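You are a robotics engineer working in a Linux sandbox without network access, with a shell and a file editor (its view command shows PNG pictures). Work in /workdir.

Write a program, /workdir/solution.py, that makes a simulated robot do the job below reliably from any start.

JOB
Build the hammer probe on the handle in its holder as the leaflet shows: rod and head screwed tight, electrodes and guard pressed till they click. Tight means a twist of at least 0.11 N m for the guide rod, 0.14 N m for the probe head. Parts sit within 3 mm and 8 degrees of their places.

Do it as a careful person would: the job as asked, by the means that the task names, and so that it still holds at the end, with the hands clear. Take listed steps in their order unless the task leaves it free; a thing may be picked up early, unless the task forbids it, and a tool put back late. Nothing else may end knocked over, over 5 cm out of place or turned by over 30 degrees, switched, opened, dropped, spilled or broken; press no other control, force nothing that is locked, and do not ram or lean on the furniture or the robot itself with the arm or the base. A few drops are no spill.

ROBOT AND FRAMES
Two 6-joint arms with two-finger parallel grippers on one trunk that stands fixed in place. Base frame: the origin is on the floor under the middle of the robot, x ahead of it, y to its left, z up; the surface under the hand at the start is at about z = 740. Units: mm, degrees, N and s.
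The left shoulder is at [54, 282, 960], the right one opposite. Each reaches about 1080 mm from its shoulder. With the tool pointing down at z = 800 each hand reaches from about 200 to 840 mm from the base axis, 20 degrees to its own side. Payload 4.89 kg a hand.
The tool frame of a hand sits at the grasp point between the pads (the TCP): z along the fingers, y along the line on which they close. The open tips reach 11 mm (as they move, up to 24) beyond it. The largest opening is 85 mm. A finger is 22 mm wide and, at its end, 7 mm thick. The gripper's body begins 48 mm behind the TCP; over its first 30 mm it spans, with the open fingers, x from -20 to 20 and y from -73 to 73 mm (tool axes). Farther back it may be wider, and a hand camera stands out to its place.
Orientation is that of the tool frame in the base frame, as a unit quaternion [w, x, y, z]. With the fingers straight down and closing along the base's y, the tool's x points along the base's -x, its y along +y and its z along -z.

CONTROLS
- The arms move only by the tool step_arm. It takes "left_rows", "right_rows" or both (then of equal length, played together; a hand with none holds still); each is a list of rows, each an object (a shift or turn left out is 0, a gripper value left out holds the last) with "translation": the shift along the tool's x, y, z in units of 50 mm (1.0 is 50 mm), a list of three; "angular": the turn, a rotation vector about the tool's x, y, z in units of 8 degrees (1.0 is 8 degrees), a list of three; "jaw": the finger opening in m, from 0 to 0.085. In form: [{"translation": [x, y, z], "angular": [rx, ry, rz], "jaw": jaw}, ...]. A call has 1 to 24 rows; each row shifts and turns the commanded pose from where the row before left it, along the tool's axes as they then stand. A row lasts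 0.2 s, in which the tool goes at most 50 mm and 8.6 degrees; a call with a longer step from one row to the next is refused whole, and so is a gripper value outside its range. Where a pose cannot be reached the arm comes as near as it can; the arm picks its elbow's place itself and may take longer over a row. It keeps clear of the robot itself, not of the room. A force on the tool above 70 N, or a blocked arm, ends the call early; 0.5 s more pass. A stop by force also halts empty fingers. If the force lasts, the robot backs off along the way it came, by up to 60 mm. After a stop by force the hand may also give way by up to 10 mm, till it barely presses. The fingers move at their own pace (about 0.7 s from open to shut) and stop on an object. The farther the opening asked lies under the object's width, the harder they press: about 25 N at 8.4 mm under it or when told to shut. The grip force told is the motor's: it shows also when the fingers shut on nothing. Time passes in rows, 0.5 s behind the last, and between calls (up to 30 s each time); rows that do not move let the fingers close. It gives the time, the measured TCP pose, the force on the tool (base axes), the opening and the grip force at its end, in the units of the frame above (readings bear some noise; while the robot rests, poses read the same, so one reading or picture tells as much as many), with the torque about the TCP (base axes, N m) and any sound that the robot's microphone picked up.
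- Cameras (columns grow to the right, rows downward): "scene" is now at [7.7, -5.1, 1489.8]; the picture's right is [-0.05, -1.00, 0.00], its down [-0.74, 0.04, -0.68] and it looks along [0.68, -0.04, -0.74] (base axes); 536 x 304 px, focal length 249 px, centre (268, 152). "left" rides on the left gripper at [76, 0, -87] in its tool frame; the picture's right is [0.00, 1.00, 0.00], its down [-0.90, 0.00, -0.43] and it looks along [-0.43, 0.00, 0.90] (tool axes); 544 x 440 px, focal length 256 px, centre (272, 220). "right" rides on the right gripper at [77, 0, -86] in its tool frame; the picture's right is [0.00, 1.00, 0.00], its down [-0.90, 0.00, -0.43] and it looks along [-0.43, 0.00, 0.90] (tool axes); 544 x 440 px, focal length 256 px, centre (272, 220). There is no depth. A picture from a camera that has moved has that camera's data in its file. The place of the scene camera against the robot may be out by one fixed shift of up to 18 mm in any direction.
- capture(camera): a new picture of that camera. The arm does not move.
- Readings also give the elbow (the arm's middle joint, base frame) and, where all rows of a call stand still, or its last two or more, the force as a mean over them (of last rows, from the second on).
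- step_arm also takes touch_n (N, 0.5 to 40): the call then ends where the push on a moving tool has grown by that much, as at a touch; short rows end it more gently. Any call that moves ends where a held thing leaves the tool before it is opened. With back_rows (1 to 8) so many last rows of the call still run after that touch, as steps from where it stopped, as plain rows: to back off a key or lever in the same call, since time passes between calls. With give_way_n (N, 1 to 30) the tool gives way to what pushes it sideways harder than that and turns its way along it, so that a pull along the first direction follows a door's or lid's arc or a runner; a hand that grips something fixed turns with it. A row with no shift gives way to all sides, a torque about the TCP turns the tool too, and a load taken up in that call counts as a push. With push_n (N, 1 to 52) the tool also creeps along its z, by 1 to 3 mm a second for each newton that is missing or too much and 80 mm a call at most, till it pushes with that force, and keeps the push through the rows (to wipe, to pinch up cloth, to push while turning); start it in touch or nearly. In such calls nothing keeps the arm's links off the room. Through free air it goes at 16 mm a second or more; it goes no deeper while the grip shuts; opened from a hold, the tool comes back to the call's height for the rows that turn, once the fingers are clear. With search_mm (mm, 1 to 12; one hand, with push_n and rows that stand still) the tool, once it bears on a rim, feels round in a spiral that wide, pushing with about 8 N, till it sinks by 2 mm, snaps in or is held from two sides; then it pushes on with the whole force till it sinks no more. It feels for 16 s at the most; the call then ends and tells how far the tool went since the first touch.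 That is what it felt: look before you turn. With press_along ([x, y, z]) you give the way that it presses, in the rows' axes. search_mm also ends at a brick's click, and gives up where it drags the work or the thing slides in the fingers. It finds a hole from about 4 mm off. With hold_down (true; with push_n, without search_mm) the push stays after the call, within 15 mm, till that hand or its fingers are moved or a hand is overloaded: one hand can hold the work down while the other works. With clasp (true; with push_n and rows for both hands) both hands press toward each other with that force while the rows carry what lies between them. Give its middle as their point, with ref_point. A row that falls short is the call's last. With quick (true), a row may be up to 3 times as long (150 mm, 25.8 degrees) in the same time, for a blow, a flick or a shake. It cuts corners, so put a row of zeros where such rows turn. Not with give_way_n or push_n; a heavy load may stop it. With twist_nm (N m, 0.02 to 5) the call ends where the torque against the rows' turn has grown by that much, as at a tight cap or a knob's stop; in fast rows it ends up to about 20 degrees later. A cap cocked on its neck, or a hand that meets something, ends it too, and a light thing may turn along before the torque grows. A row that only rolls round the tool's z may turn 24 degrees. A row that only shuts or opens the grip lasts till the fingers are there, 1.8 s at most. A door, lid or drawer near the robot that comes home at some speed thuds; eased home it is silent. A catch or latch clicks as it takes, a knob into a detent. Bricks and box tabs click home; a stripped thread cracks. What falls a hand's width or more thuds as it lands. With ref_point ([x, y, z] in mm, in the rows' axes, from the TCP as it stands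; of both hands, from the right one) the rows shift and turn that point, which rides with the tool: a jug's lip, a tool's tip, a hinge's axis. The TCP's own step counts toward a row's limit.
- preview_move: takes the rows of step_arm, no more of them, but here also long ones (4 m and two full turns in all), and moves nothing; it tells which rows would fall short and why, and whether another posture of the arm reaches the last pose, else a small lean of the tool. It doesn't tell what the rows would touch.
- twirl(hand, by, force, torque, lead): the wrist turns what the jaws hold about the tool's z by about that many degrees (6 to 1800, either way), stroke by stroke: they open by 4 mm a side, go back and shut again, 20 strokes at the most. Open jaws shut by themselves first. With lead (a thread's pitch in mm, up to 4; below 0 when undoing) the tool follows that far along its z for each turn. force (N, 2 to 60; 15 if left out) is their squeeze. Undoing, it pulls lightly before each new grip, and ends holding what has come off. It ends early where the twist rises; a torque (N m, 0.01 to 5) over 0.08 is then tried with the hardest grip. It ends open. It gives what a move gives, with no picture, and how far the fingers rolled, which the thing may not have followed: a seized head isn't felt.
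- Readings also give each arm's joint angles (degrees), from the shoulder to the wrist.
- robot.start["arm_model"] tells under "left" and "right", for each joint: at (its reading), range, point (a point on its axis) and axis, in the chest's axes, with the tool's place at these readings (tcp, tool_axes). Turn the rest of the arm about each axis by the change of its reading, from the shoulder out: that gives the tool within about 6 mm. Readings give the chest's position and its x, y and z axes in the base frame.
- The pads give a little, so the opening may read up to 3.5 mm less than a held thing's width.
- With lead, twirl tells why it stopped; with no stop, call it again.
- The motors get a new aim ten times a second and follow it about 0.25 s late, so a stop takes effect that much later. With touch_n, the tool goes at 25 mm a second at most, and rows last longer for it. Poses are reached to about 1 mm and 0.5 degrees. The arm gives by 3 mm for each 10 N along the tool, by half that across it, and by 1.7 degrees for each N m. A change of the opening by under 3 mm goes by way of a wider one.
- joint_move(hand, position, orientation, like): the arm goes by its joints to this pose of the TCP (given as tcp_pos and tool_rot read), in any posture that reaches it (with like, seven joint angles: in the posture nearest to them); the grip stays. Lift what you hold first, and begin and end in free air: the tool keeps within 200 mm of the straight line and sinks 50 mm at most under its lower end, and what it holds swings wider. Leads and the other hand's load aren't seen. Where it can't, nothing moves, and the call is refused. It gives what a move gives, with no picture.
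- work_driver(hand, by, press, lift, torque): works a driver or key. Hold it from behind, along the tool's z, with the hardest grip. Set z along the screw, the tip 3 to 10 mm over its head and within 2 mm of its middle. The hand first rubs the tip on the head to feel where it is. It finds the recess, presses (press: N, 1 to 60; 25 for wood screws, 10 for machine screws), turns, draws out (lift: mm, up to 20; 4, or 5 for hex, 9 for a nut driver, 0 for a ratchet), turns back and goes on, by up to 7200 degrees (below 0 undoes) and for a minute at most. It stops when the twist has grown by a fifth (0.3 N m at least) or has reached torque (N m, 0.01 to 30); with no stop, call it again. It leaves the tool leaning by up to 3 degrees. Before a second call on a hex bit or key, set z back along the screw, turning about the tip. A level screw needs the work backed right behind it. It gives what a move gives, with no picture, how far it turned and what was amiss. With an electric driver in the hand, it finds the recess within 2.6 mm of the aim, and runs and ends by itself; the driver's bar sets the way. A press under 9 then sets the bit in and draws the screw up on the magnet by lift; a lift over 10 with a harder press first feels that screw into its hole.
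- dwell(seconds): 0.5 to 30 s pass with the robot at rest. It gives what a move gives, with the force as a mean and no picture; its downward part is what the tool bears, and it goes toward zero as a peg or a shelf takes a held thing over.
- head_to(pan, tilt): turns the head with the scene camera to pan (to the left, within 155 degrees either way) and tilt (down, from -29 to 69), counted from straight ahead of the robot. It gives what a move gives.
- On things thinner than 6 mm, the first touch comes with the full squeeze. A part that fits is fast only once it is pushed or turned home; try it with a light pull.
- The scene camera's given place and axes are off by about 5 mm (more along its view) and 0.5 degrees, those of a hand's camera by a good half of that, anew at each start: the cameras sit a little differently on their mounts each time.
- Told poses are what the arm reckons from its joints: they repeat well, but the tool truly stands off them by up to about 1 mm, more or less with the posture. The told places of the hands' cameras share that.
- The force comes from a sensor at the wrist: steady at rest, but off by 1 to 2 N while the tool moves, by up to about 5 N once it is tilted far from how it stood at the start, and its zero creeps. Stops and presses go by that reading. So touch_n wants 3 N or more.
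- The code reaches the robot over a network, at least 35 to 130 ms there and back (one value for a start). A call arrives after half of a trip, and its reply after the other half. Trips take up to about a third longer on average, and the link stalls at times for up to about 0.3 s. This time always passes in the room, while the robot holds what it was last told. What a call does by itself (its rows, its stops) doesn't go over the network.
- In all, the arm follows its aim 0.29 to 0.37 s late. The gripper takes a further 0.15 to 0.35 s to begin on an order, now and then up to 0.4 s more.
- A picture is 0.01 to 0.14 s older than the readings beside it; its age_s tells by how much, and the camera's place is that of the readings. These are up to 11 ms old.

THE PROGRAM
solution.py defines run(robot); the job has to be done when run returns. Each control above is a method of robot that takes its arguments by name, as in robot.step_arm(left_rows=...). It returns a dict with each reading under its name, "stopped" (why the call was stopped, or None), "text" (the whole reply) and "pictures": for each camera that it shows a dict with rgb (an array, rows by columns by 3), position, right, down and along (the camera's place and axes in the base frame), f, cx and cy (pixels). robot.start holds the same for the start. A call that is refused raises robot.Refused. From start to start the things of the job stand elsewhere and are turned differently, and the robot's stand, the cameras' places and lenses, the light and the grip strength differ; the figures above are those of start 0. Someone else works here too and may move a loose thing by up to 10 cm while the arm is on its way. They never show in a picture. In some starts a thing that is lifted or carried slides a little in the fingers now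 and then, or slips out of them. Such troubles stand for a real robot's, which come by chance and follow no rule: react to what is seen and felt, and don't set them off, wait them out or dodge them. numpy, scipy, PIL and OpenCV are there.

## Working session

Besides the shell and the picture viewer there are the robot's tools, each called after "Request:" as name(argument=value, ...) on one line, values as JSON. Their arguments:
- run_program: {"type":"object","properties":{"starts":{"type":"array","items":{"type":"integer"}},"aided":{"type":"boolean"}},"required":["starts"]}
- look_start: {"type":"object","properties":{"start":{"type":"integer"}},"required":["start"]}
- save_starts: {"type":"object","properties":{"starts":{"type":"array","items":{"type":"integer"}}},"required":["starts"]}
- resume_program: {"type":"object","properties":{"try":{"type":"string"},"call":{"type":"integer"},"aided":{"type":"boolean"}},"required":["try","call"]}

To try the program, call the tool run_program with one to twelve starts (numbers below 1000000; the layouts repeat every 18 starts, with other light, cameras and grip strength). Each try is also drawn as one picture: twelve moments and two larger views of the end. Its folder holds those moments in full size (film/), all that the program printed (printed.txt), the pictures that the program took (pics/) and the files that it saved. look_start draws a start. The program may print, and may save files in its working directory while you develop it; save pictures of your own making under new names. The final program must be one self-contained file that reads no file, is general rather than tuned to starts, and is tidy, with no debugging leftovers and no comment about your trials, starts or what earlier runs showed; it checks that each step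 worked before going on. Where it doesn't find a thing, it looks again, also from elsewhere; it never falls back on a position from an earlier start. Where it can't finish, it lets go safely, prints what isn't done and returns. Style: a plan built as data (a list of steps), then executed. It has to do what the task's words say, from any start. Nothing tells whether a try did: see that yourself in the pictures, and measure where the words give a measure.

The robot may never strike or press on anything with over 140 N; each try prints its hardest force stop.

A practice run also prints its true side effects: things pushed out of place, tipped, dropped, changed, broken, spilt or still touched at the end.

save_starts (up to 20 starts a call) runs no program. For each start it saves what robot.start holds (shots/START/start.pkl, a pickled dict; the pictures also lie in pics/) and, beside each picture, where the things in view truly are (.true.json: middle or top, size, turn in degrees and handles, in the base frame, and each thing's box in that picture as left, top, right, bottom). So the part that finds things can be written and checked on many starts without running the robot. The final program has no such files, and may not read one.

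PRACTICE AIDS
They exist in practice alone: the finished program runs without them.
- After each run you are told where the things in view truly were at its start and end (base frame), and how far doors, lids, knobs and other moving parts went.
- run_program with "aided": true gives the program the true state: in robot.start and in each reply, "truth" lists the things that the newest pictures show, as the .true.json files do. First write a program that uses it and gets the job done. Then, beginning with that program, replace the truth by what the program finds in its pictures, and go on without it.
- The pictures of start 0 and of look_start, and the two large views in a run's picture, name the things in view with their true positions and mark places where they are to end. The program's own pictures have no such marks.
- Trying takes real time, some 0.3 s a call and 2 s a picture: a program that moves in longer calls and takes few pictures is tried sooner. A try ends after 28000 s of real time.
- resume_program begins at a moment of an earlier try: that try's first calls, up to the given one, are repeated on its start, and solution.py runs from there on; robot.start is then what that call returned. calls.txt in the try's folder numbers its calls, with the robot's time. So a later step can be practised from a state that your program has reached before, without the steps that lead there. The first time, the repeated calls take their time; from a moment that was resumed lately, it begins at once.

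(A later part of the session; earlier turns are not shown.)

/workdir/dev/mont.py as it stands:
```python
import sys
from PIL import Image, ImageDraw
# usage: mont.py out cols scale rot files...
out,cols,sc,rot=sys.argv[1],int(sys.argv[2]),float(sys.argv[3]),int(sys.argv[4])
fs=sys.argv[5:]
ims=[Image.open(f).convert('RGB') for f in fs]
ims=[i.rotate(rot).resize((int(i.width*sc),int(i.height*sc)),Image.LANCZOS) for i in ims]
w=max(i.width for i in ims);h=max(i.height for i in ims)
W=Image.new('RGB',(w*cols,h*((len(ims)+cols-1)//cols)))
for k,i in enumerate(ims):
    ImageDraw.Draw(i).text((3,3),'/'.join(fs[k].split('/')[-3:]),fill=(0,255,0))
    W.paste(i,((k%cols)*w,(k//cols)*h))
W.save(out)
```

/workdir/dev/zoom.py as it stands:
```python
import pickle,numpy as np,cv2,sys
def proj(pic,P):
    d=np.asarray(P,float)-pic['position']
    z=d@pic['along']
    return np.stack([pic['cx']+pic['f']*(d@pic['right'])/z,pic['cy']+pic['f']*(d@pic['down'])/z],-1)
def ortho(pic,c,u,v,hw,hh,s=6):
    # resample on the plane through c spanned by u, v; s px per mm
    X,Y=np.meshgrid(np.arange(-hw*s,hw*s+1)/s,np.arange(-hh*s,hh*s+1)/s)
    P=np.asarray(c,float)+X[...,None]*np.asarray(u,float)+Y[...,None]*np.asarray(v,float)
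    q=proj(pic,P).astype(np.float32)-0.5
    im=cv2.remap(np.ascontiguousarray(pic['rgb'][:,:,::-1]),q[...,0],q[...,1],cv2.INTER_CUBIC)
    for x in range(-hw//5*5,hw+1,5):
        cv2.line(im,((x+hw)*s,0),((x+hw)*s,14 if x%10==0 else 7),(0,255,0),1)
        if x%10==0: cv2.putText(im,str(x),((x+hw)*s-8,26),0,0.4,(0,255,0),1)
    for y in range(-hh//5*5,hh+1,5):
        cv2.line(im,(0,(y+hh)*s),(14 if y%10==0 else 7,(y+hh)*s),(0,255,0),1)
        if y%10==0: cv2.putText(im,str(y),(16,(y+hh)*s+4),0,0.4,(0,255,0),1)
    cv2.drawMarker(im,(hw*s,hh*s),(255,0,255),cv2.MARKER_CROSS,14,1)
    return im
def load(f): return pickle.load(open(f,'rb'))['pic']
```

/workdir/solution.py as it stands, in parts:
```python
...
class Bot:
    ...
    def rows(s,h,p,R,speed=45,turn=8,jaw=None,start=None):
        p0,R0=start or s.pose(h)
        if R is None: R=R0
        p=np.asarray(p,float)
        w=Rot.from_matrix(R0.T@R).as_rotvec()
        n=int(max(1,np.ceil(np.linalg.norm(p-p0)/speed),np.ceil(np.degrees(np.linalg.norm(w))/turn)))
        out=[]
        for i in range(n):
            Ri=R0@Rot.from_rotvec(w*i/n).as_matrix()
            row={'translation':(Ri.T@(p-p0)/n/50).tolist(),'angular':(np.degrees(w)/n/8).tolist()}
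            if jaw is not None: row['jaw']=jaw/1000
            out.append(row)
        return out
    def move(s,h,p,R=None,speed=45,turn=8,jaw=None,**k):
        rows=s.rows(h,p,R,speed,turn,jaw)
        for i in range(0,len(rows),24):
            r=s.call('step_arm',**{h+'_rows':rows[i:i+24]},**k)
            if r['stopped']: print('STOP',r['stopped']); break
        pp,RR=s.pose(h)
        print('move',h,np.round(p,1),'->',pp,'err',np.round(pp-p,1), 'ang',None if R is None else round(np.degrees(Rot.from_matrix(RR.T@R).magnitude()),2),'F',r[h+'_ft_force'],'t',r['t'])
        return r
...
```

Request:
run_program(starts=[18], aided=true)

```text
start 18: the program ran to its end; ended at 54 s after 47 calls; force stops 0; side effects: none; picture: runs/006_start18/film.png
truly, at the start (base frame, mm): rubber buffer middle [520.0, 53.0, 755.0], turned -22.0 degrees; rubber buffer middle [744.0, -243.0, 755.0], turned -27.0 degrees; slide weight middle [783.0, 93.0, 780.0], turned 144.0 degrees; guide rod middle [589.0, 193.0, 771.0], turned 0.0 degrees; probe head middle [763.0, 162.0, 763.0], turned 96.0 degrees; electrode middle [800.0, 27.0, 771.0], turned 33.0 degrees; electrode middle [588.0, -78.0, 771.0], turned 41.0 degrees; electrode guard middle [864.0, 56.0, 774.0], turned -30.0 degrees; red long-sleeved top middle [750.0, 448.0, 768.0], its own corners (two of the hem, then the upper outer ends) [[763.0, 364.0, 744.0], [719.0, 373.0, 741.0], [677.0, 452.0, 755.0], [748.0, 508.0, 755.0]], the middle of its top edge [669.0, 469.0, 753.0], 15% lying open; probe handle middle [710.0, 30.0, 788.0], turned -90.0 degrees; folded teal t-shirt middle [623.0, -408.0, 771.0], turned -89.0 degrees; folded teal t-shirt middle [617.0, -403.0, 750.0], turned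 -91.0 degrees; hammer probe parts board middle [680.0, 30.0, 761.0], turned -90.0 degrees
truly, at the end (base frame, mm): rubber buffer middle [520.0, 53.0, 755.0], turned -22.0 degrees; rubber buffer middle [744.0, -243.0, 755.0], turned -27.0 degrees; slide weight middle [783.0, 93.0, 780.0], turned 144.0 degrees; guide rod middle [589.0, 193.0, 771.0], turned 0.0 degrees; probe head middle [763.0, 162.0, 763.0], turned 96.0 degrees; electrode middle [800.0, 27.0, 771.0], turned 33.0 degrees; electrode middle [588.0, -78.0, 771.0], turned 41.0 degrees; electrode guard middle [864.0, 56.0, 774.0], turned -30.0 degrees; probe handle middle [710.0, 30.0, 788.0], turned -90.0 degrees; hammer probe parts board middle [680.0, 30.0, 761.0], turned -90.0 degrees; folded teal t-shirt middle [623.0, -408.0, 771.0], turned -89.0 degrees; folded teal t-shirt middle [617.0, -403.0, 750.0], turned -91.0 degrees; red long-sleeved top middle [750.0, 448.0, 768.0], its own corners (two of the hem, then the upper outer ends) [[763.0, 364.0, 744.0], [719.0, 373.0, 741.0], [677.0, 452.0, 755.0], [748.0, 508.0, 755.0]], the middle of its top edge [669.0, 469.0, 753.0], 15% lying open; yellow t-shirt middle [843.0, -395.0, 769.0], its own corners (two of the hem, then the upper outer ends) [[892.0, -415.0, 742.0], [826.0, -410.0, 741.0], [758.0, -416.0, 741.0], [909.0, -357.0, 741.0]], the middle of its top edge [789.0, -380.0, 762.0], 20% lying open
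: 'yellow t-shirt', 'centre': [843.0, -395.0, 769.0], 'corners': [[840.0, -504.0, 742.0], [940.0, -430.0, 742.0], [851.0, -297.0, 776.0], [746.0, -401.0, 746.0]], 'top_z': 831.0, 'own_corners': [[892.0, -415.0, 742.0], [826.0, -410.0, 741.0], [758.0, -416.0, 741.0], [909.0, -357.0, 741.0]], 'lies_open': 0.2, 'neck': [789.0, -380.0, 762.0]}], 'pictures': {}}
[[-2.22044605e-16  1.00000000e+00  0.00000000e+00]
 [ 4.22618262e-01  9.38401050e-17 -9.06307787e-01]
 [-9.06307787e-01 -2.01240755e-16 -4.22618262e-01]]
move left [ 600  300 1040] -> [ 599.4  299.7 1040.1] err [-0.6 -0.3  0.1] ang 0.3 F [-0.3, 0.1, -0.3] t 44.1
move left [ 600  150 1000] -> [ 601.   150.1 1000.1] err [1.  0.1 0.1] ang 0.39 F [0.7, 0.8, -1.0] t 46.6
t: 46.6
left_tcp_pos: [601.0, 150.1, 1000.1]
left_tool_rot: [0.382, 0.597, 0.594, -0.381]
left_ft_force: [0.7, 0.8, -1.0]
left_ft_torque: [-0.18, 0.05, -0.17]
left_finger_gap: 85.3
left_grip_force: 0.0
left_joint angles: [-9.0, 16.1, 0.0, 110.7, 108.1, 26.2, -110.9]
left_elbow: [176.9, 432.0, 1367.9]
right_tcp_pos: [599.7, -98.9, 949.5]
right_tool_rot: [-0.002, 0.003, 1.0, 0.0]
right_ft_force: [-0.3, 0.2, 0.1]
right_ft_torque: [-0.03, -0.04, 0.0]
right_finger_gap: 85.3
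right_grip_force: 0.2
right_joint angles: [18.4, 21.8, 0.0, 92.8, 114.4, 89.9, 18.7]
right_elbow: [207.0, -363.8, 1355.1]
left joints allow a turn about the tool's z of: [60.0, -280.0]
chest position: [-0.1, 0.1, 960.0]
chest axes: [[1.0, 0.0, 0.0], [0.0, 1.0, -0.0001], [0.0, 0.0001, 1.0]]
head pan, tilt: [-4.7, 48.0]
t: 48.8
left_tcp_pos: [600.9, 150.3, 1000.3]
left_tool_rot: [0.383, 0.596, 0.594, -0.381]
left_ft_force: [1.0, 1.2, -0.9]
left_mean force: [0.76, 0.84, -0.59]
left_ft_torque: [-0.21, 0.06, -0.21]
left_finger_gap: 85.3
left_grip_force: 0.1
left_joint angles: [-9.0, 16.1, 0.0, 110.7, 107.9, 26.1, -111.1]
left_elbow: [176.9, 432.0, 1367.9]
right_tcp_pos: [599.7, -99.0, 949.5]
right_tool_rot: [-0.002, 0.003, 1.0, 0.001]
right_ft_force: [-0.2, -0.1, 0.2]
right_mean force: [-0.19, -0.01, 0.02]
right_ft_torque: [-0.01, -0.02, 0.0]
right_finger_gap: 12.4
right_grip_force: 0.0
right_joint angles: [18.4, 21.8, 0.0, 92.8, 114.4, 89.9, 18.7]
right_elbow: [207.0, -363.8, 1355.1]
right joints allow a turn about the tool's z of: [150.0, -190.0]
chest position: [-0.1, 0.0, 960.0]
chest axes: [[1.0, 0.0, 0.0], [0.0, 1.0, 0.0], [0.0, 0.0, 1.0]]
head pan, tilt: [-4.7, 48.0]
move right [ 600 -100  950] -> [ 600.5 -100.7  949.4] err [ 0.5 -0.7 -0.6] ang 0.11 F [0.2, 0.1, 0.0] t 52.2
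```

```bash
cd /workdir; d=runs/006_start18; cut -c1-420 $d/printed.txt | head -36; python3 dev/mont.py pics/m.png 3 1.1 0 $d/{g0,g1,g2,g3,r1,r3}.png
```

```text
move left [ 560  350 1040] -> [ 560.1  350.2 1039.8] err [ 0.1  0.2 -0.2] ang 0.0 F [0.6, -0.4, -0.3] t 1.6
move right [ 650 -100  950] -> [650.  -99.5 949.2] err [ 0.   0.5 -0.8] ang 0.11 F [-0.2, -0.1, 0.3] t 3.3
dwell [650.2, -99.7, 949.3] [0.001, 0.0, 1.0, 0.001]
dwell [650.2, -99.7, 949.3] [0.001, 0.0, 1.0, 0.001]
dwell [650.2, -99.7, 949.3] [0.001, 0.0, 1.0, 0.001]
zero [650.2, -99.7, 949.3] [0.001, 0.0, 1.0, 0.001]
zero [650.2, -99.7, 949.3] [0.001, 0.0, 1.0, 0.001]
zero [650.2, -99.7, 949.3] [0.001, 0.0, 1.0, 0.001]
0.2z [650.2, -99.7, 949.3] [0.001, 0.0, 1.0, 0.001]
0.2z [650.2, -99.7, 949.3] [0.001, 0.0, 1.0, 0.001]
0.2z [650.2, -99.7, 949.3] [0.001, 0.0, 1.0, 0.001]
0.2z [650.2, -99.7, 949.3] [0.001, 0.0, 1.0, 0.001]
0.2z [650.1, -100.0, 948.4] [0.001, 0.0, 1.0, 0.001]
10z [649.9, -99.8, 938.2] [0.0, 0.0, 1.0, 0.001]
10z [650.2, -99.7, 928.8] [0.001, 0.0, 1.0, 0.001]
10z [650.3, -99.5, 918.9] [0.001, 0.0, 1.0, 0.001]
10z [650.1, -99.4, 908.6] [0.001, 0.0, 1.0, 0.001]
10z [650.5, -99.4, 898.4] [0.001, 0.0, 1.0, 0.001]
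move right [ 650 -100  950] -> [ 649.8 -100.5  950.2] err [-0.2 -0.5  0.2] ang 0.41 F [0.0, 0.5, -0.3] t 20.6
move right [ 650 -100  950] -> [649.8 -99.4 950.3] err [-0.2  0.6  0.3] ang 0.32 F [-0.1, 0.5, -0.4] t 21.5
move right [ 650 -100  950] -> [ 649.6 -100.7  949.8] err [-0.4 -0.7 -0.2] ang 0.41 F [0.2, 0.4, 0.2] t 22.5
move right [ 650 -100  950] -> [650.3 -99.5 949.6] err [ 0.3  0.5 -0.4] ang 0.41 F [-0.1, 0.2, -0.2] t 23.4
move right [ 700 -100  900] -> [ 699.9 -100.4  900.8] err [-0.1 -0.4  0.8] ang 0.16 F [-0.5, 0.3, 0.3] t 24.6
dwell [699.7, -100.4, 900.6] [0.002, 0.0, 1.0, 0.001]
move right [ 700 -100  900] -> [700.6 -99.8 899.7] err [ 0.6  0.2 -0.3] ang 0.26 F [-0.2, -0.2, 0.0] t 26.7
move right [ 700 -100  920] -> [ 700.5 -100.   920. ] err [0.5 0.  0. ] ang 0.26 F [0.2, 0.5, 0.0] t 28.2
dwell [700.3, -99.9, 920.2] [-0.002, -0.259, 0.966, -0.001]
move right [ 700 -100  920] -> [700.3 -99.9 920.2] err [0.3 0.1 0.2] ang 0.26 F [0.1, 0.4, -0.7] t 30.3
move right [ 700 -100  940] -> [699.6 -99.8 939.9] err [-0.4  0.2 -0.1] ang 0.28 F [-0.2, 0.1, 0.1] t 31.9
dwell [699.4, -100.1, 939.7] [0.0, -0.5, 0.866, 0.001]
move right [ 700 -100  940] -> [ 700.5 -100.   939.8] err [ 0.5  0.  -0.2] ang 0.11 F [-0.2, 0.2, 0.0] t 34.0
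move right [ 700 -100  960] -> [ 699.6 -100.1  959.9] err [-0.4 -0.1 -0.1] ang 0.51 F [-0.3, 0.3, -0.2] t 35.5
dwell [699.5, -100.1, 960.0] [0.004, -0.706, 0.708, -0.002]
move right [ 700 -100  960] -> [ 700.4 -100.2  960.4] err [ 0.4 -0.2  0.4] ang 0.48 F [-0.3, 0.0, -0.2] t 37.6
move right [ 600 -100  950] -> [599.7 -99.  949.4] err [-0.3  1.  -0.6] ang 0.58 F [0.1, 0.2, 0.2] t 40.8
{'stopped': None, 'text': 'right hand would fall short: row 3 (row 3: joint 3 at its end (1 is at the shoulder); short by 120.0 mm and 0.0 degrees; no clear posture reaches the last pose from here)', 'right hand would fall short': 'row 3 (row 3: joint 3 at its end (1 is at the shoulder); short by 120.0 mm and 0.0 degrees; no clear posture reaches the last pose from here)', 'truth': [{'name': 'rubber buffer', 'centre'
```

View /workdir/pics/m.png

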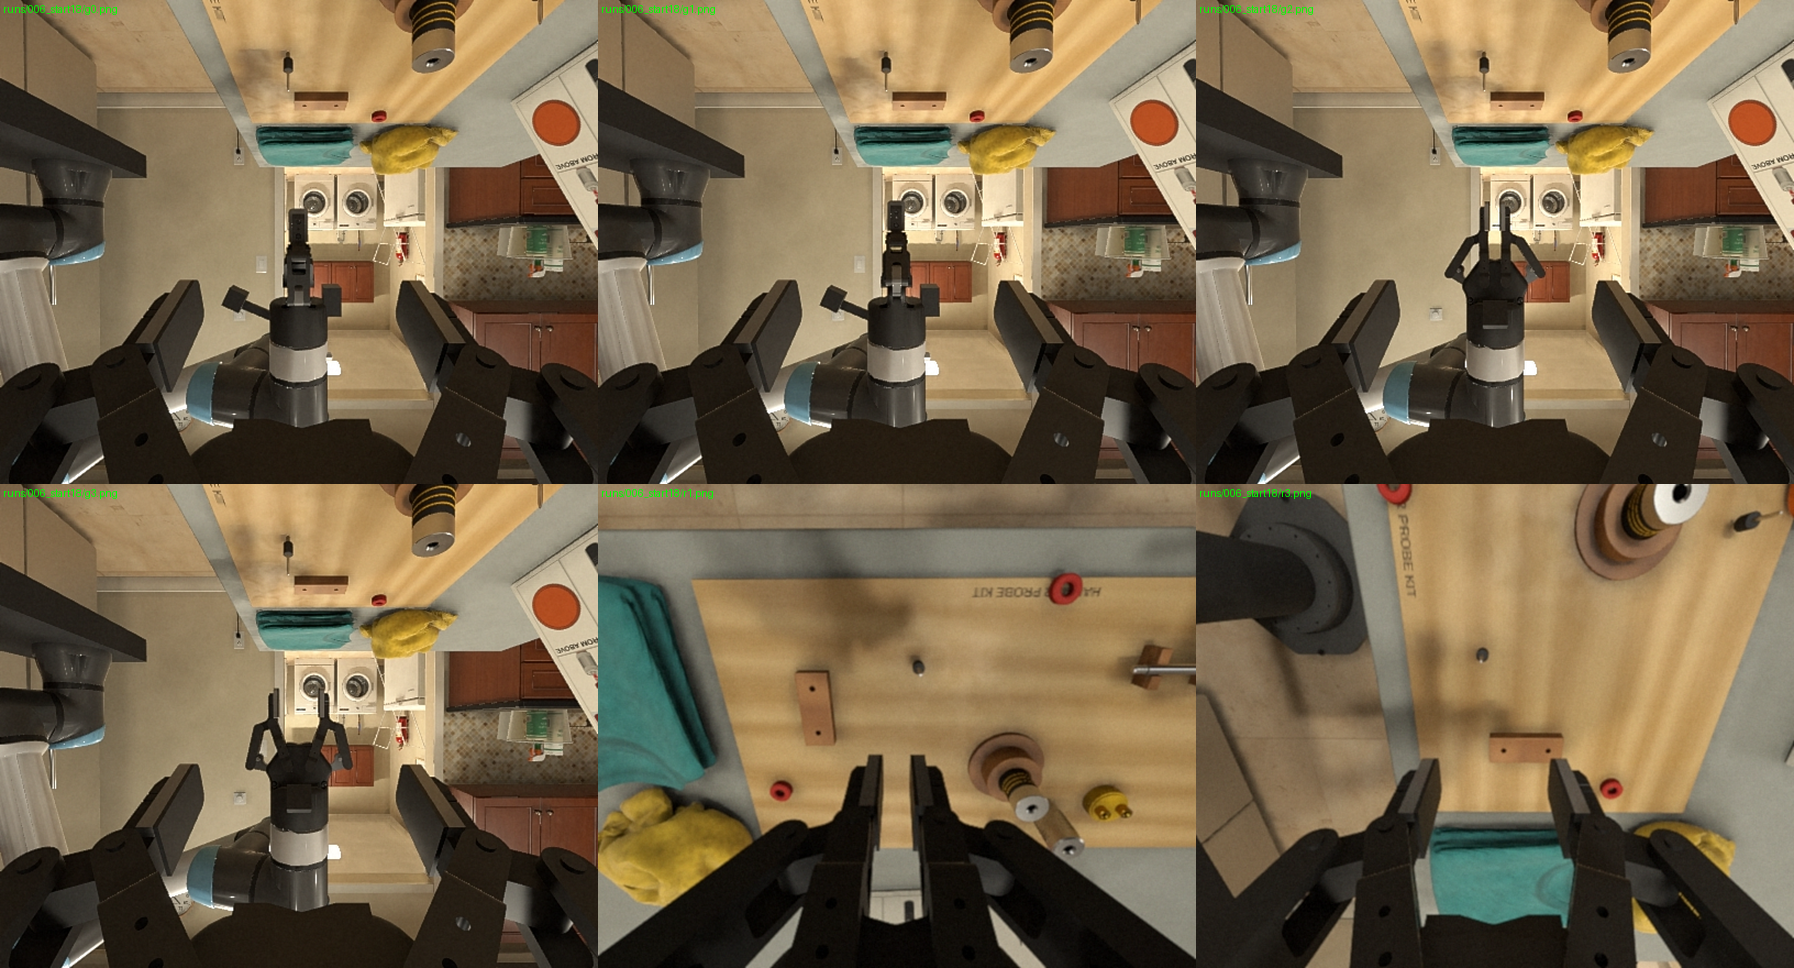

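```bash
cd /workdir; cat > dev/base.py <<'EOF'
import numpy as np, cv2, json, pickle
from scipy.spatial.transform import Rotation as Rot
np.set_printoptions(suppress=True,precision=2)
def unit(v):
    v=np.asarray(v,float); return v/np.linalg.norm(v)
def quat2R(q):
    return Rot.from_quat([q[1],q[2],q[3],q[0]]).as_matrix()
def R2quat(R):
    q=Rot.from_matrix(R).as_quat(); return [float(q[3]),float(q[0]),float(q[1]),float(q[2])]
def rv(v): return Rot.from_rotvec(np.radians(np.asarray(v,float))).as_matrix()
DOWN=np.diag([-1.,1,-1])
def down(yaw=0,pitch=0):
    return rv([0,0,yaw])@rv([0,-pitch,0])@DOWN
CAM=np.array([76.5,0,-86.5]); 
def A(*v): return np.array(v,float)
def brief(r,h):
    keep=[l for l in r['text'].split('\n') if not l.startswith(('left' if h=='right' else 'right','chest','head pan',h+'_elbow',h+'_tool_rot',h+' joints',h+'_joint'))]
    return ' | '.join(keep).replace(h+'_','')
class Bot:
    def __init__(s,robot):
        s.r=robot; s.last=robot.start; s.n=0
        s.cmd={h:s.pose(h) for h in('left','right')}
    def call(s,name,**k):
        r=getattr(s.r,name)(**k); s.last={**s.last,**r}; return r
    def act(s,h,name,sync=True,**k):
        r=s.call(name,**k); print('#',name,{a:b for a,b in k.items() if 'rows' not in a},'\n    ',brief(r,h))
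        if sync: s.cmd[h]=s.pose(h)
        return r
    def pose(s,h):
        return np.array(s.last[h+'_tcp_pos'],float),quat2R(s.last[h+'_tool_rot'])
    def rows(s,h,p,R,speed=45,turn=8,jaw=None,start=None):
        p0,R0=start or s.cmd[h]
        p=np.asarray(p,float)
        w=Rot.from_matrix(R0.T@R).as_rotvec()
        n=int(max(1,np.ceil(np.linalg.norm(p-p0)/speed),np.ceil(np.degrees(np.linalg.norm(w))/turn)))
        out=[]
        for i in range(n):
            Ri=R0@Rot.from_rotvec(w*i/n).as_matrix()
            row={'translation':(Ri.T@(p-p0)/n/50).tolist(),'angular':(np.degrees(w)/n/8).tolist()}
            if jaw is not None: row['jaw']=jaw/1000
            out.append(row)
        return out
    def move(s,h,p,R=None,speed=45,turn=8,jaw=None,**k):
        if R is None: R=s.cmd[h][1]
        rows=s.rows(h,p,R,speed,turn,jaw)
        s.cmd[h]=(np.asarray(p,float),R)
        for i in range(0,len(rows),24):
            r=s.call('step_arm',**{h+'_rows':rows[i:i+24]},**k)
            if r['stopped']: print('STOP',brief(r,h)); s.cmd[h]=s.pose(h); break
        pp,RR=s.pose(h)
        print('move',h,np.round(p,1),'err',np.round(pp-p,1), 'ang',np.degrees(Rot.from_matrix(RR@R.T).as_rotvec()),'F',r[h+'_ft_force'],'gap',r[h+'_finger_gap'],r.get('sound',''))
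        return r
    def jaw(s,h,g):
        return s.act(h,'step_arm',sync=False,**{h+'_rows':[{'jaw':g/1000}]})
    def snap(s,cam,name=None,show=None):
        r=s.call('capture',camera=cam)
        pic=r['pictures'][cam]
        if name:
            pickle.dump({'pic':pic,'truth':r.get('truth'),'read':{k:v for k,v in s.last.items() if k not in('pictures','truth')}},open(name+'.pkl','wb'))
            cv2.imwrite(name+'.png',pic['rgb'][:,:,::-1])
        if show: s.show(show)
        return pic
    def show(s,names):
        for t in s.last['truth']:
            if any(n in t['name'] for n in names.split()): print('   TRUE',t['name'],t['centre'],t['yaw'],t['tilt'],t['foot_top_z'],{k:v for k,v in t.items() if k not in('name','centre','size','yaw','tilt','foot_top_z','box')})
    def lookat(s,h,target,dist,R,row=150,**k):
        a=np.radians(25.4)
        ang=a+np.arctan((row-220)/256.)
        d=R@np.array([-np.sin(ang),0,np.cos(ang)])
        p=np.asarray(target,float)-d*dist-R@CAM
        return s.move(h,p,R,**k)
EOF
cat > dev/e4.py <<'EOF'
def run(robot):
    b=Bot(robot)
    H=A(710,30,827)
    rod=A(589,193,771)
    RL=down(90)
    g=rod+A(0,-2,5)
    b.move('left',g+A(0,0,100),RL,jaw=35)
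    b.snap('left','a0')
    b.move('left',g,RL,speed=25)
    b.jaw('left',0)
    b.snap('left','a1')
    b.move('left',g+A(0,0,150),RL,speed=30)
    b.snap('left','a2','rod')
    T=rv([-45,0,0])
    P=A(589,30,950)   # rod axis point at left fingers
    RL2=T@RL
    b.move('left',P-RL2[:,2]*5,RL2)
    b.snap('left','a3','rod')
    d=T@A(0,1,0)
    RR=rv([45,0,0])@down(0)
    print(d,RR[:,2])
    b.move('right',P-d*110,RR,jaw=35)
    b.snap('right','a4')
    b.move('right',P-d*39,RR,speed=20)
    b.snap('right','a5')
    b.jaw('right',0)
    print(b.last['left_ft_force'])
    b.snap('left','a6')
    b.jaw('left',35)
    b.move('left',P-RL2[:,2]*80,RL2)
    b.snap('right','a7','rod')
    b.move('left',[560,380,1040],down(0),jaw=85)
    b.move('right',H+A(0,0,108+30),down(0))
    b.snap('right','a8','rod')
    b.move('right',H+A(0,0,108+5),down(0))
    b.snap('right','a9','rod')
    b.move('right',H+A(0,0,108-10),down(0),speed=2,touch_n=5)
    b.snap('right','a10','rod')
EOF
cat dev/base.py dev/e4.py > solution.py
```

```text
(no output)
```

Request:
run_program(starts=[0], aided=true)

```text
start 0: the program ran to its end; ended at 28 s after 25 calls; force stops 0; side effects: hp rod is still touched; picture: runs/007_start0/film.png
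truly, at the start (base frame, mm): rubber buffer middle [520.0, 53.0, 755.0], turned -22.0 degrees; rubber buffer middle [744.0, -243.0, 755.0], turned -27.0 degrees; slide weight middle [783.0, 93.0, 780.0], turned 144.0 degrees; guide rod middle [589.0, 193.0, 771.0], turned 0.0 degrees; probe head middle [763.0, 162.0, 763.0], turned 96.0 degrees; electrode middle [800.0, 27.0, 771.0], turned 33.0 degrees; electrode middle [588.0, -78.0, 771.0], turned 41.0 degrees; electrode guard middle [864.0, 56.0, 774.0], turned -30.0 degrees; folded teal t-shirt middle [623.0, -408.0, 771.0], turned -89.0 degrees; folded teal t-shirt middle [617.0, -403.0, 750.0], turned -91.0 degrees; probe handle middle [710.0, 30.0, 788.0], turned -90.0 degrees; red long-sleeved top middle [750.0, 448.0, 768.0], its own corners (two of the hem, then the upper outer ends) [[763.0, 364.0, 744.0], [719.0, 373.0, 741.0], [677.0, 452.0, 755.0], [748.0, 508.0, 755.0]], the middle of its top edge [669.0, 469.0, 753.0], 15% lying open; hammer probe parts board middle [680.0, 30.0, 761.0], turned -90.0 degrees; yellow t-shirt middle [843.0, -395.0, 769.0], its own corners (two of the hem, then the upper outer ends) [[892.0, -415.0, 742.0], [826.0, -410.0, 741.0], [758.0, -416.0, 741.0], [909.0, -357.0, 741.0]], the middle of its top edge [789.0, -380.0, 762.0], 20% lying open
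truly, at the end (base frame, mm): rubber buffer middle [520.0, 53.0, 755.0], turned -22.0 degrees; rubber buffer middle [744.0, -243.0, 755.0], turned -27.0 degrees; slide weight middle [783.0, 93.0, 780.0], turned 144.0 degrees; guide rod middle [711.0, 30.0, 893.0], turned -79.0 degrees; probe head middle [763.0, 162.0, 763.0], turned 96.0 degrees; electrode middle [800.0, 27.0, 771.0], turned 33.0 degrees; electrode middle [588.0, -78.0, 771.0], turned 41.0 degrees; electrode guard middle [864.0, 56.0, 774.0], turned -30.0 degrees; probe handle middle [710.0, 30.0, 788.0], turned -90.0 degrees; hammer probe parts board middle [680.0, 30.0, 761.0], turned -90.0 degrees; red long-sleeved top middle [750.0, 448.0, 768.0], its own corners (two of the hem, then the upper outer ends) [[763.0, 364.0, 744.0], [719.0, 373.0, 741.0], [677.0, 452.0, 755.0], [748.0, 508.0, 755.0]], the middle of its top edge [669.0, 469.0, 753.0], 15% lying open; hammer probe leaflet middle [1039.0, 2.0, 873.0], turned -87.0 degrees
]
move right [ 589.   -47.8 1027.8] err [-0.5  0.1 -0.2] ang [-0.33  0.    0.  ] F [1.1, 1.0, -0.2] gap 35.2 
move right [589.    2.4 977.6] err [-0.5  0.1  0.6] ang [-0.23  0.    0.  ] F [1.2, 0.7, -0.4] gap 35.2 
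# step_arm {} 
     t: 16.0 | tcp_pos: [588.8, 2.7, 977.6] | ft_force: [1.3, 2.1, 1.4] | mean force: [1.37, 1.36, 0.32] | ft_torque: [0.02, 0.08, 0.14] | finger_gap: 9.5 | grip_force: 24.6
[-0.3, -1.1, -2.7]
# step_arm {} 
     t: 17.9 | tcp_pos: [588.9, 33.9, 953.8] | ft_force: [-0.7, -0.3, 0.0] | mean force: [-0.59, -0.37, -0.79] | ft_torque: [-0.02, -0.03, 0.08] | finger_gap: 34.8 | grip_force: 0.1
move left [ 589.    86.6 1006.6] err [ 0.2  0.  -0.1] ang [-0.23 -0.09  0.21] F [-0.8, -0.3, -0.5] gap 34.8 
   TRUE guide rod [589.0, 32.0, 948.0] -74.0 45 [892.0, 1005.0] {}
   TRUE electrode [800.0, 27.0, 771.0] 33.0 0 [749.0, 794.0] {}
   TRUE electrode [588.0, -78.0, 771.0] 41.0 0 [749.0, 794.0] {}
   TRUE electrode guard [864.0, 56.0, 774.0] -30.0 17 [737.0, 811.0] {}
move left [ 560  380 1040] err [0.4 0.5 0.5] ang [-0.11  0.11 -0.11] F [0.1, -0.3, 0.0] gap 85.2 
move right [710.  30. 965.] err [-0.1  0.8 -0.3] ang [0.   0.   0.11] F [0.1, -0.9, -0.4] gap 9.5 
   TRUE guide rod [710.0, 30.0, 924.0] -79.0 0 [857.0, 991.0] {}
   TRUE electrode [800.0, 27.0, 771.0] 33.0 0 [749.0, 794.0] {}
   TRUE electrode [588.0, -78.0, 771.0] 41.0 0 [749.0, 794.0] {}
   TRUE electrode guard [864.0, 56.0, 774.0] -30.0 17 [737.0, 811.0] {}
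move right [710.  30. 940.] err [ 0.1  0.1 -0.3] ang [ 0.11 -0.11  0.  ] F [0.2, -0.3, 0.0] gap 9.5 
   TRUE guide rod [710.0, 30.0, 900.0] -79.0 0 [832.0, 967.0] {}
   TRUE electrode [800.0, 27.0, 771.0] 33.0 0 [749.0, 794.0] {}
   TRUE electrode [588.0, -78.0, 771.0] 41.0 0 [749.0, 794.0] {}
   TRUE electrode guard [864.0, 56.0, 774.0] -30.0 17 [737.0, 811.0] {}
STOP t: 27.8 | tcp_pos: [710.2, 30.2, 933.5] | ft_force: [-0.4, -0.3, 0.6] | ft_torque: [0.04, -0.13, 0.0] | finger_gap: 9.5 | grip_force: 24.9 | stopped in row 7 (right hand): the force on the tool changed by as much as was asked; the commanded pose now lies on the row's line, as far along as the tool got
move right [710.  30. 925.] err [0.2 0.2 8.5] ang [ 0.11 -0.11  0.  ] F [-0.4, -0.3, 0.6] gap 9.5 
   TRUE guide rod [711.0, 30.0, 893.0] -79.0 0 [826.0, 960.0] {}
   TRUE electrode [800.0, 27.0, 771.0] 33.0 0 [749.0, 794.0] {}
   TRUE electrode [588.0, -78.0, 771.0] 41.0 0 [749.0, 794.0] {}
   TRUE electrode guard [864.0, 56.0, 774.0] -30.0 17 [737.0, 811.0] {}
```

```bash
cd /workdir; d=runs/007_start0; sed -i 's/if any(n in t\[.name.\] for n in names.split())/if t["name"].split()[-1] in names.split()/' dev/base.py; python3 dev/mont.py pics/m.png 4 0.9 0 $d/a{0,1,3,4,5,6,8,10}.png; tail -3 $d/calls.txt
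```

```text
23 25.8 s capture
24 27.8 s step_arm
25 27.9 s capture
```

View /workdir/pics/m.png

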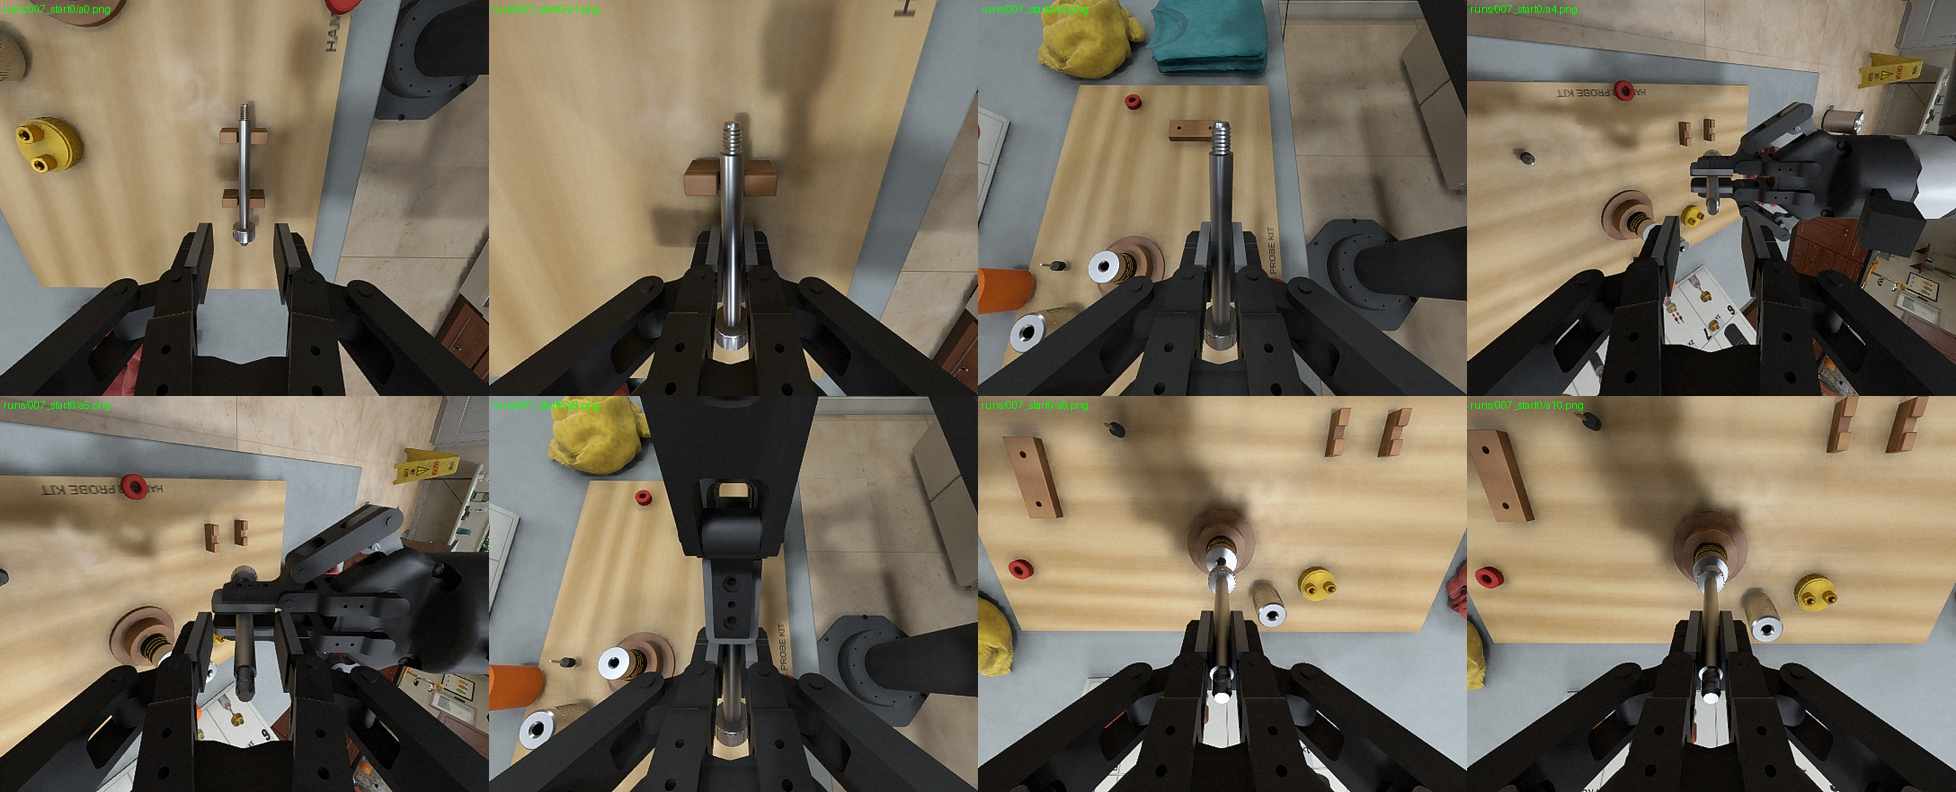

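```bash
cd /workdir; cat > dev/e5.py <<'EOF'
def run(robot):
    b=Bot(robot)
    h='right'
    b.act(h,'step_arm',right_rows=[{}]*5,push_n=5)
    b.snap(h,'a0','rod')
    b.act(h,'step_arm',right_rows=[{}]*5,push_n=8,search_mm=3)
    b.snap(h,'a1','rod')
    b.move(h,b.cmd[h][0],None)
    for i in range(4):
        b.act(h,'step_arm',right_rows=[{'angular':[0,0,-2.5]}]*2,push_n=5)
    b.snap(h,'a2','rod')
    for i in range(3):
        b.act(h,'step_arm',right_rows=[{'angular':[0,0,2.5]}]*5,push_n=5,twist_nm=0.1)
        b.snap(h,'a3%d'%i,'rod handle')
    for i in range(3):
        r=b.act(h,'twirl',hand=h,by=720,force=15,torque=0.16,lead=1.25)
        b.snap(h,'a4%d'%i,'rod handle')
EOF
cat dev/base.py dev/e5.py > solution.py
```

```text
(no output)
```

Request:
resume_program(try="runs/007_start0", call=24, aided=true)

```text
start 0: the program ran to its end; ended at 224 s after 22 calls; force stops 0; side effects: none; picture: runs/008_start0/film.png
truly, at the start (base frame, mm): rubber buffer middle [520.0, 53.0, 755.0], turned -22.0 degrees; rubber buffer middle [744.0, -243.0, 755.0], turned -27.0 degrees; slide weight middle [783.0, 93.0, 780.0], turned 144.0 degrees; guide rod middle [589.0, 193.0, 771.0], turned 0.0 degrees; probe head middle [763.0, 162.0, 763.0], turned 96.0 degrees; electrode middle [800.0, 27.0, 771.0], turned 33.0 degrees; electrode middle [588.0, -78.0, 771.0], turned 41.0 degrees; electrode guard middle [864.0, 56.0, 774.0], turned -30.0 degrees; folded teal t-shirt middle [623.0, -408.0, 771.0], turned -89.0 degrees; folded teal t-shirt middle [617.0, -403.0, 750.0], turned -91.0 degrees; probe handle middle [710.0, 30.0, 788.0], turned -90.0 degrees; red long-sleeved top middle [750.0, 448.0, 768.0], its own corners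 (two of the hem, then the upper outer ends) [[763.0, 364.0, 744.0], [719.0, 373.0, 741.0], [677.0, 452.0, 755.0], [748.0, 508.0, 755.0]], the middle of its top edge [669.0, 469.0, 753.0], 15% lying open; hammer probe parts board middle [680.0, 30.0, 761.0], turned -90.0 degrees; yellow t-shirt middle [843.0, -395.0, 769.0], its own corners (two of the hem, then the upper outer ends) [[892.0, -415.0, 742.0], [826.0, -410.0, 741.0], [758.0, -416.0, 741.0], [909.0, -357.0, 741.0]], the middle of its top edge [789.0, -380.0, 762.0], 20% lying open
truly, at the end (base frame, mm): rubber buffer middle [520.0, 53.0, 755.0], turned -22.0 degrees; slide weight middle [783.0, 93.0, 780.0], turned 144.0 degrees; guide rod middle [710.0, 29.0, 884.0], turned 30.0 degrees; probe head middle [763.0, 162.0, 763.0], turned 96.0 degrees; electrode middle [800.0, 27.0, 771.0], turned 33.0 degrees; electrode middle [588.0, -78.0, 771.0], turned 41.0 degrees; electrode guard middle [864.0, 56.0, 774.0], turned -30.0 degrees; probe handle middle [710.0, 29.0, 788.0], turned -2.0 degrees; hammer probe parts board middle [680.0, 30.0, 761.0], turned -90.0 degrees; red long-sleeved top middle [750.0, 448.0, 768.0], its own corners (two of the hem, then the upper outer ends) [[763.0, 364.0, 744.0], [719.0, 373.0, 741.0], [677.0, 452.0, 755.0], [748.0, 508.0, 755.0]], the middle of its top edge [669.0, 469.0, 753.0], 15% lying open; hammer probe leaflet middle [1039.0, 2.0, 873.0], turned -87.0 degrees
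orce: 25.3
# step_arm {'push_n': 5} 
     t: 53.0 | tcp_pos: [712.6, 30.0, 930.7] | ft_force: [-0.3, -0.8, 4.4] | ft_torque: [0.02, -0.05, -0.06] | finger_gap: 10.0 | grip_force: 24.7
   TRUE guide rod [709.0, 31.0, 893.0] -46.0 1 [826.0, 960.0] {}
# step_arm {'push_n': 5, 'twist_nm': 0.1} 
     t: 55.3 | tcp_pos: [711.4, 30.0, 930.6] | ft_force: [-2.9, -2.4, 4.3] | ft_torque: [0.14, 0.23, -0.02] | finger_gap: 10.0 | grip_force: 24.3
   TRUE guide rod [713.0, 33.0, 893.0] -145.0 2 [826.0, 960.0] {}
   TRUE probe handle [710.0, 30.0, 788.0] -60.0 2 [749.0, 828.0] {}
# step_arm {'push_n': 5, 'twist_nm': 0.1} 
     t: 57.6 | tcp_pos: [711.3, 30.6, 929.9] | ft_force: [-2.8, -0.2, 4.6] | ft_torque: [-0.05, 0.02, 0.02] | finger_gap: 10.0 | grip_force: 24.8
   TRUE guide rod [714.0, 28.0, 893.0] 115.0 2 [825.0, 960.0] {}
   TRUE probe handle [711.0, 30.0, 788.0] -59.0 2 [749.0, 828.0] {}
# step_arm {'push_n': 5, 'twist_nm': 0.1} 
     t: 59.5 | tcp_pos: [712.2, 31.3, 929.2] | ft_force: [-0.7, 0.4, 3.8] | ft_torque: [0.07, 0.09, 0.02] | finger_gap: 10.0 | grip_force: 25.0
   TRUE guide rod [709.0, 29.0, 892.0] 16.0 1 [825.0, 959.0] {}
   TRUE probe handle [710.0, 30.0, 788.0] -61.0 1 [749.0, 827.0] {}
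# twirl {'hand': 'right', 'by': 720, 'force': 15, 'torque': 0.16, 'lead': 1.25} 
     t: 118.8 | tcp_pos: [709.6, 30.1, 928.4] | ft_force: [0.2, -0.4, -0.3] | mean force: [0.09, -0.28, -0.4] | ft_torque: [0.06, 0.01, 0.01] | finger_gap: 16.0 | grip_force: 0.2 | fingers rolled: 720.0 | strokes: 6
   TRUE guide rod [710.0, 30.0, 889.0] 16.0 0 [822.0, 956.0] {}
   TRUE probe handle [710.0, 30.0, 788.0] -142.0 0 [749.0, 827.0] {}
# twirl {'hand': 'right', 'by': 720, 'force': 15, 'torque': 0.16, 'lead': 1.25} 
     t: 171.3 | tcp_pos: [709.1, 30.3, 926.3] | ft_force: [0.7, -0.1, -0.4] | mean force: [0.24, -0.26, -0.52] | ft_torque: [0.02, 0.09, -0.01] | finger_gap: 16.0 | grip_force: 0.0 | fingers rolled: 720.0 | strokes: 6
   TRUE guide rod [710.0, 29.0, 887.0] 19.0 0 [820.0, 954.0] {}
   TRUE probe handle [710.0, 29.0, 788.0] 146.0 0 [749.0, 827.0] {}
# twirl {'hand': 'right', 'by': 720, 'force': 15, 'torque': 0.16, 'lead': 1.25} 
     t: 223.5 | tcp_pos: [707.4, 31.0, 924.6] | ft_force: [0.3, -0.5, 0.0] | mean force: [0.01, -0.47, -0.3] | ft_torque: [0.08, 0.01, 0.0] | finger_gap: 16.0 | grip_force: 0.0 | fingers rolled: 720.0 | strokes: 6
   TRUE guide rod [710.0, 29.0, 884.0] 30.0 0 [817.0, 951.0] {}
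   TRUE probe handle [710.0, 29.0, 788.0] -2.0 0 [749.0, 827.0] {}
```

```bash
cd /workdir; d=runs/008_start0; head -22 $d/printed.txt; python3 dev/mont.py pics/m.png 3 1.1 0 $d/a{1,2,32,40,41,42}.png
```

```text
# step_arm {'push_n': 5} 
     t: 29.6 | tcp_pos: [710.4, 30.2, 933.5] | ft_force: [-1.1, -0.8, 6.0] | mean force: [-0.89, -0.72, 4.81] | ft_torque: [0.02, -0.07, -0.01] | finger_gap: 9.5 | grip_force: 24.9
   TRUE guide rod [711.0, 30.0, 893.0] -79.0 0 [826.0, 960.0] {}
# step_arm {'push_n': 8, 'search_mm': 3} 
     t: 46.7 | tcp_pos: [712.6, 30.6, 932.3] | ft_force: [-0.6, -0.1, 7.9] | mean force: [-0.5, -0.88, 7.63] | ft_torque: [0.07, 0.09, 0.03] | finger_gap: 9.5 | grip_force: 24.8 | the right tool went since the first touch: [2.2, 0.4, -0.9]
   TRUE guide rod [712.0, 31.0, 893.0] -79.0 1 [826.0, 960.0] {}
move right [712.6  30.6 932.3] err [ 0.1 -0.1  0. ] ang [0. 0. 0.] F [-0.9, -0.3, 7.2] gap 9.5 
# step_arm {'push_n': 5} 
     t: 49.0 | tcp_pos: [712.7, 30.8, 931.5] | ft_force: [-0.2, -0.2, 3.4] | ft_torque: [0.08, 0.06, -0.07] | finger_gap: 10.0 | grip_force: 24.3
# step_arm {'push_n': 5} 
     t: 50.4 | tcp_pos: [712.0, 30.4, 931.1] | ft_force: [-0.7, -0.7, 4.3] | ft_torque: [-0.01, 0.26, -0.03] | finger_gap: 9.5 | grip_force: 24.6
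# step_arm {'push_n': 5} 
     t: 51.6 | tcp_pos: [712.5, 30.1, 930.8] | ft_force: [-1.7, -1.6, 4.6] | ft_torque: [0.04, 0.25, -0.04] | finger_gap: 10.0 | grip_force: 25.3
# step_arm {'push_n': 5} 
     t: 53.0 | tcp_pos: [712.6, 30.0, 930.7] | ft_force: [-0.3, -0.8, 4.4] | ft_torque: [0.02, -0.05, -0.06] | finger_gap: 10.0 | grip_force: 24.7
   TRUE guide rod [709.0, 31.0, 893.0] -46.0 1 [826.0, 960.0] {}
# step_arm {'push_n': 5, 'twist_nm': 0.1} 
     t: 55.3 | tcp_pos: [711.4, 30.0, 930.6] | ft_force: [-2.9, -2.4, 4.3] | ft_torque: [0.14, 0.23, -0.02] | finger_gap: 10.0 | grip_force: 24.3
   TRUE guide rod [713.0, 33.0, 893.0] -145.0 2 [826.0, 960.0] {}
   TRUE probe handle [710.0, 30.0, 788.0] -60.0 2 [749.0, 828.0] {}
# step_arm {'push_n': 5, 'twist_nm': 0.1} 
     t: 57.6 | tcp_pos: [711.3, 30.6, 929.9] | ft_force: [-2.8, -0.2, 4.6] | ft_torque: [-0.05, 0.02, 0.02] | finger_gap: 10.0 | grip_force: 24.8
```

View /workdir/runs/008_start0/film.png

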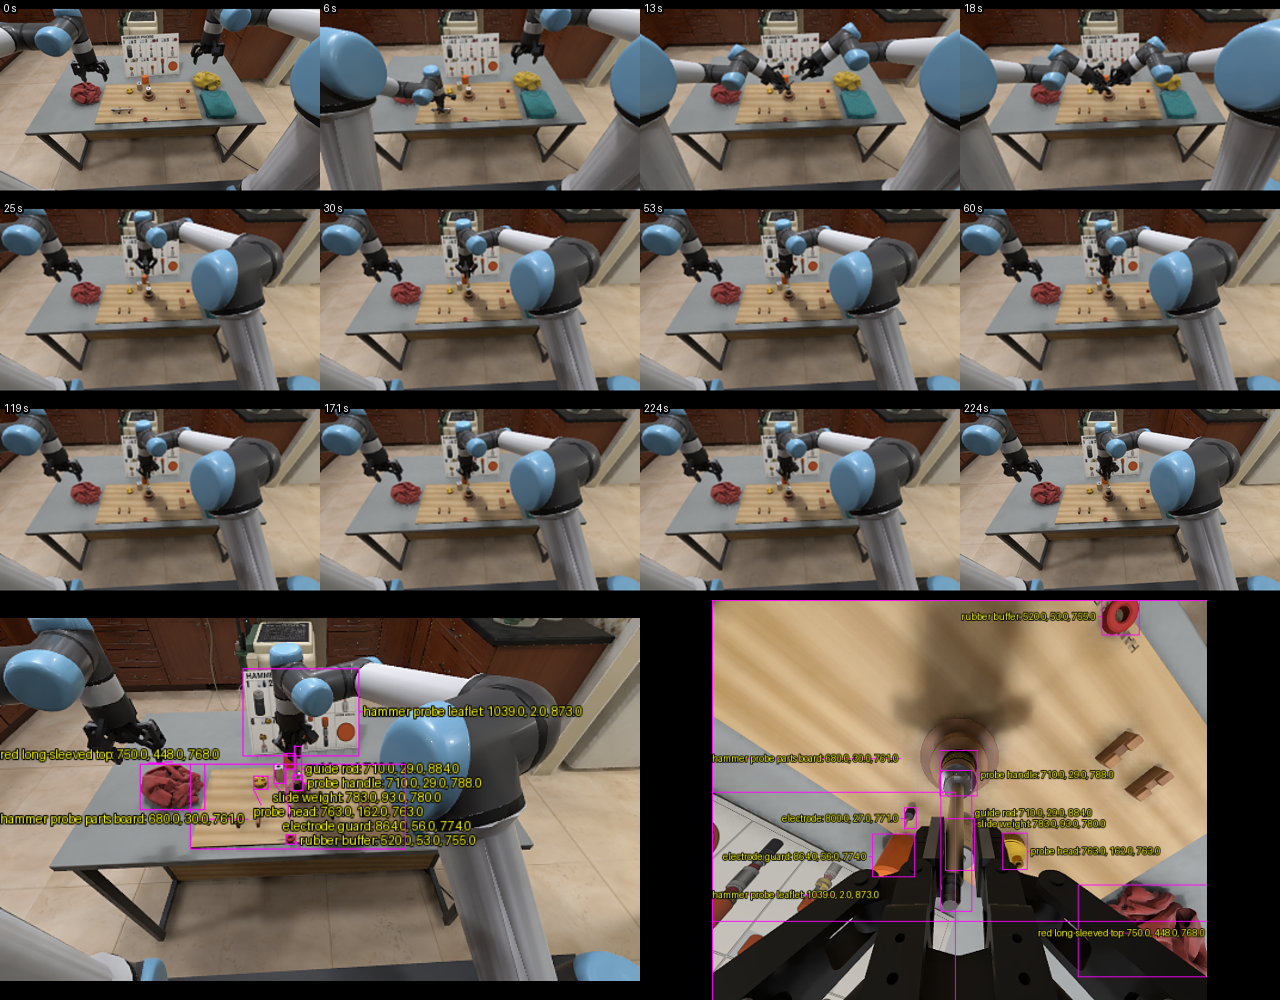

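```bash
cd /workdir
python3 - <<'EOF'
import sys; sys.path.insert(0,'dev')
from zoom import *
from base import quat2R
d='runs/006_start18/'
ims=[]
for n,ax in (('g0',0),('g1',0),('g2',1),('g3',1)):
    D=pickle.load(open(d+n+'.pkl','rb')); p=np.array(D['read']['right_tcp_pos']); R=quat2R(D['read']['right_tool_rot'])
    im=ortho(D['pic'],p-R[:,2]*100,R[:,ax],-R[:,2],100,140,4)
    im=(255*(im/255.)**0.6).astype(np.uint8)
    ims.append(im)
cv2.imwrite('pics/m.png',np.hstack([ims[0],ims[2][:,120:-120],ims[3][:,80:-80]]))
EOF
```

```text
(no output)
```

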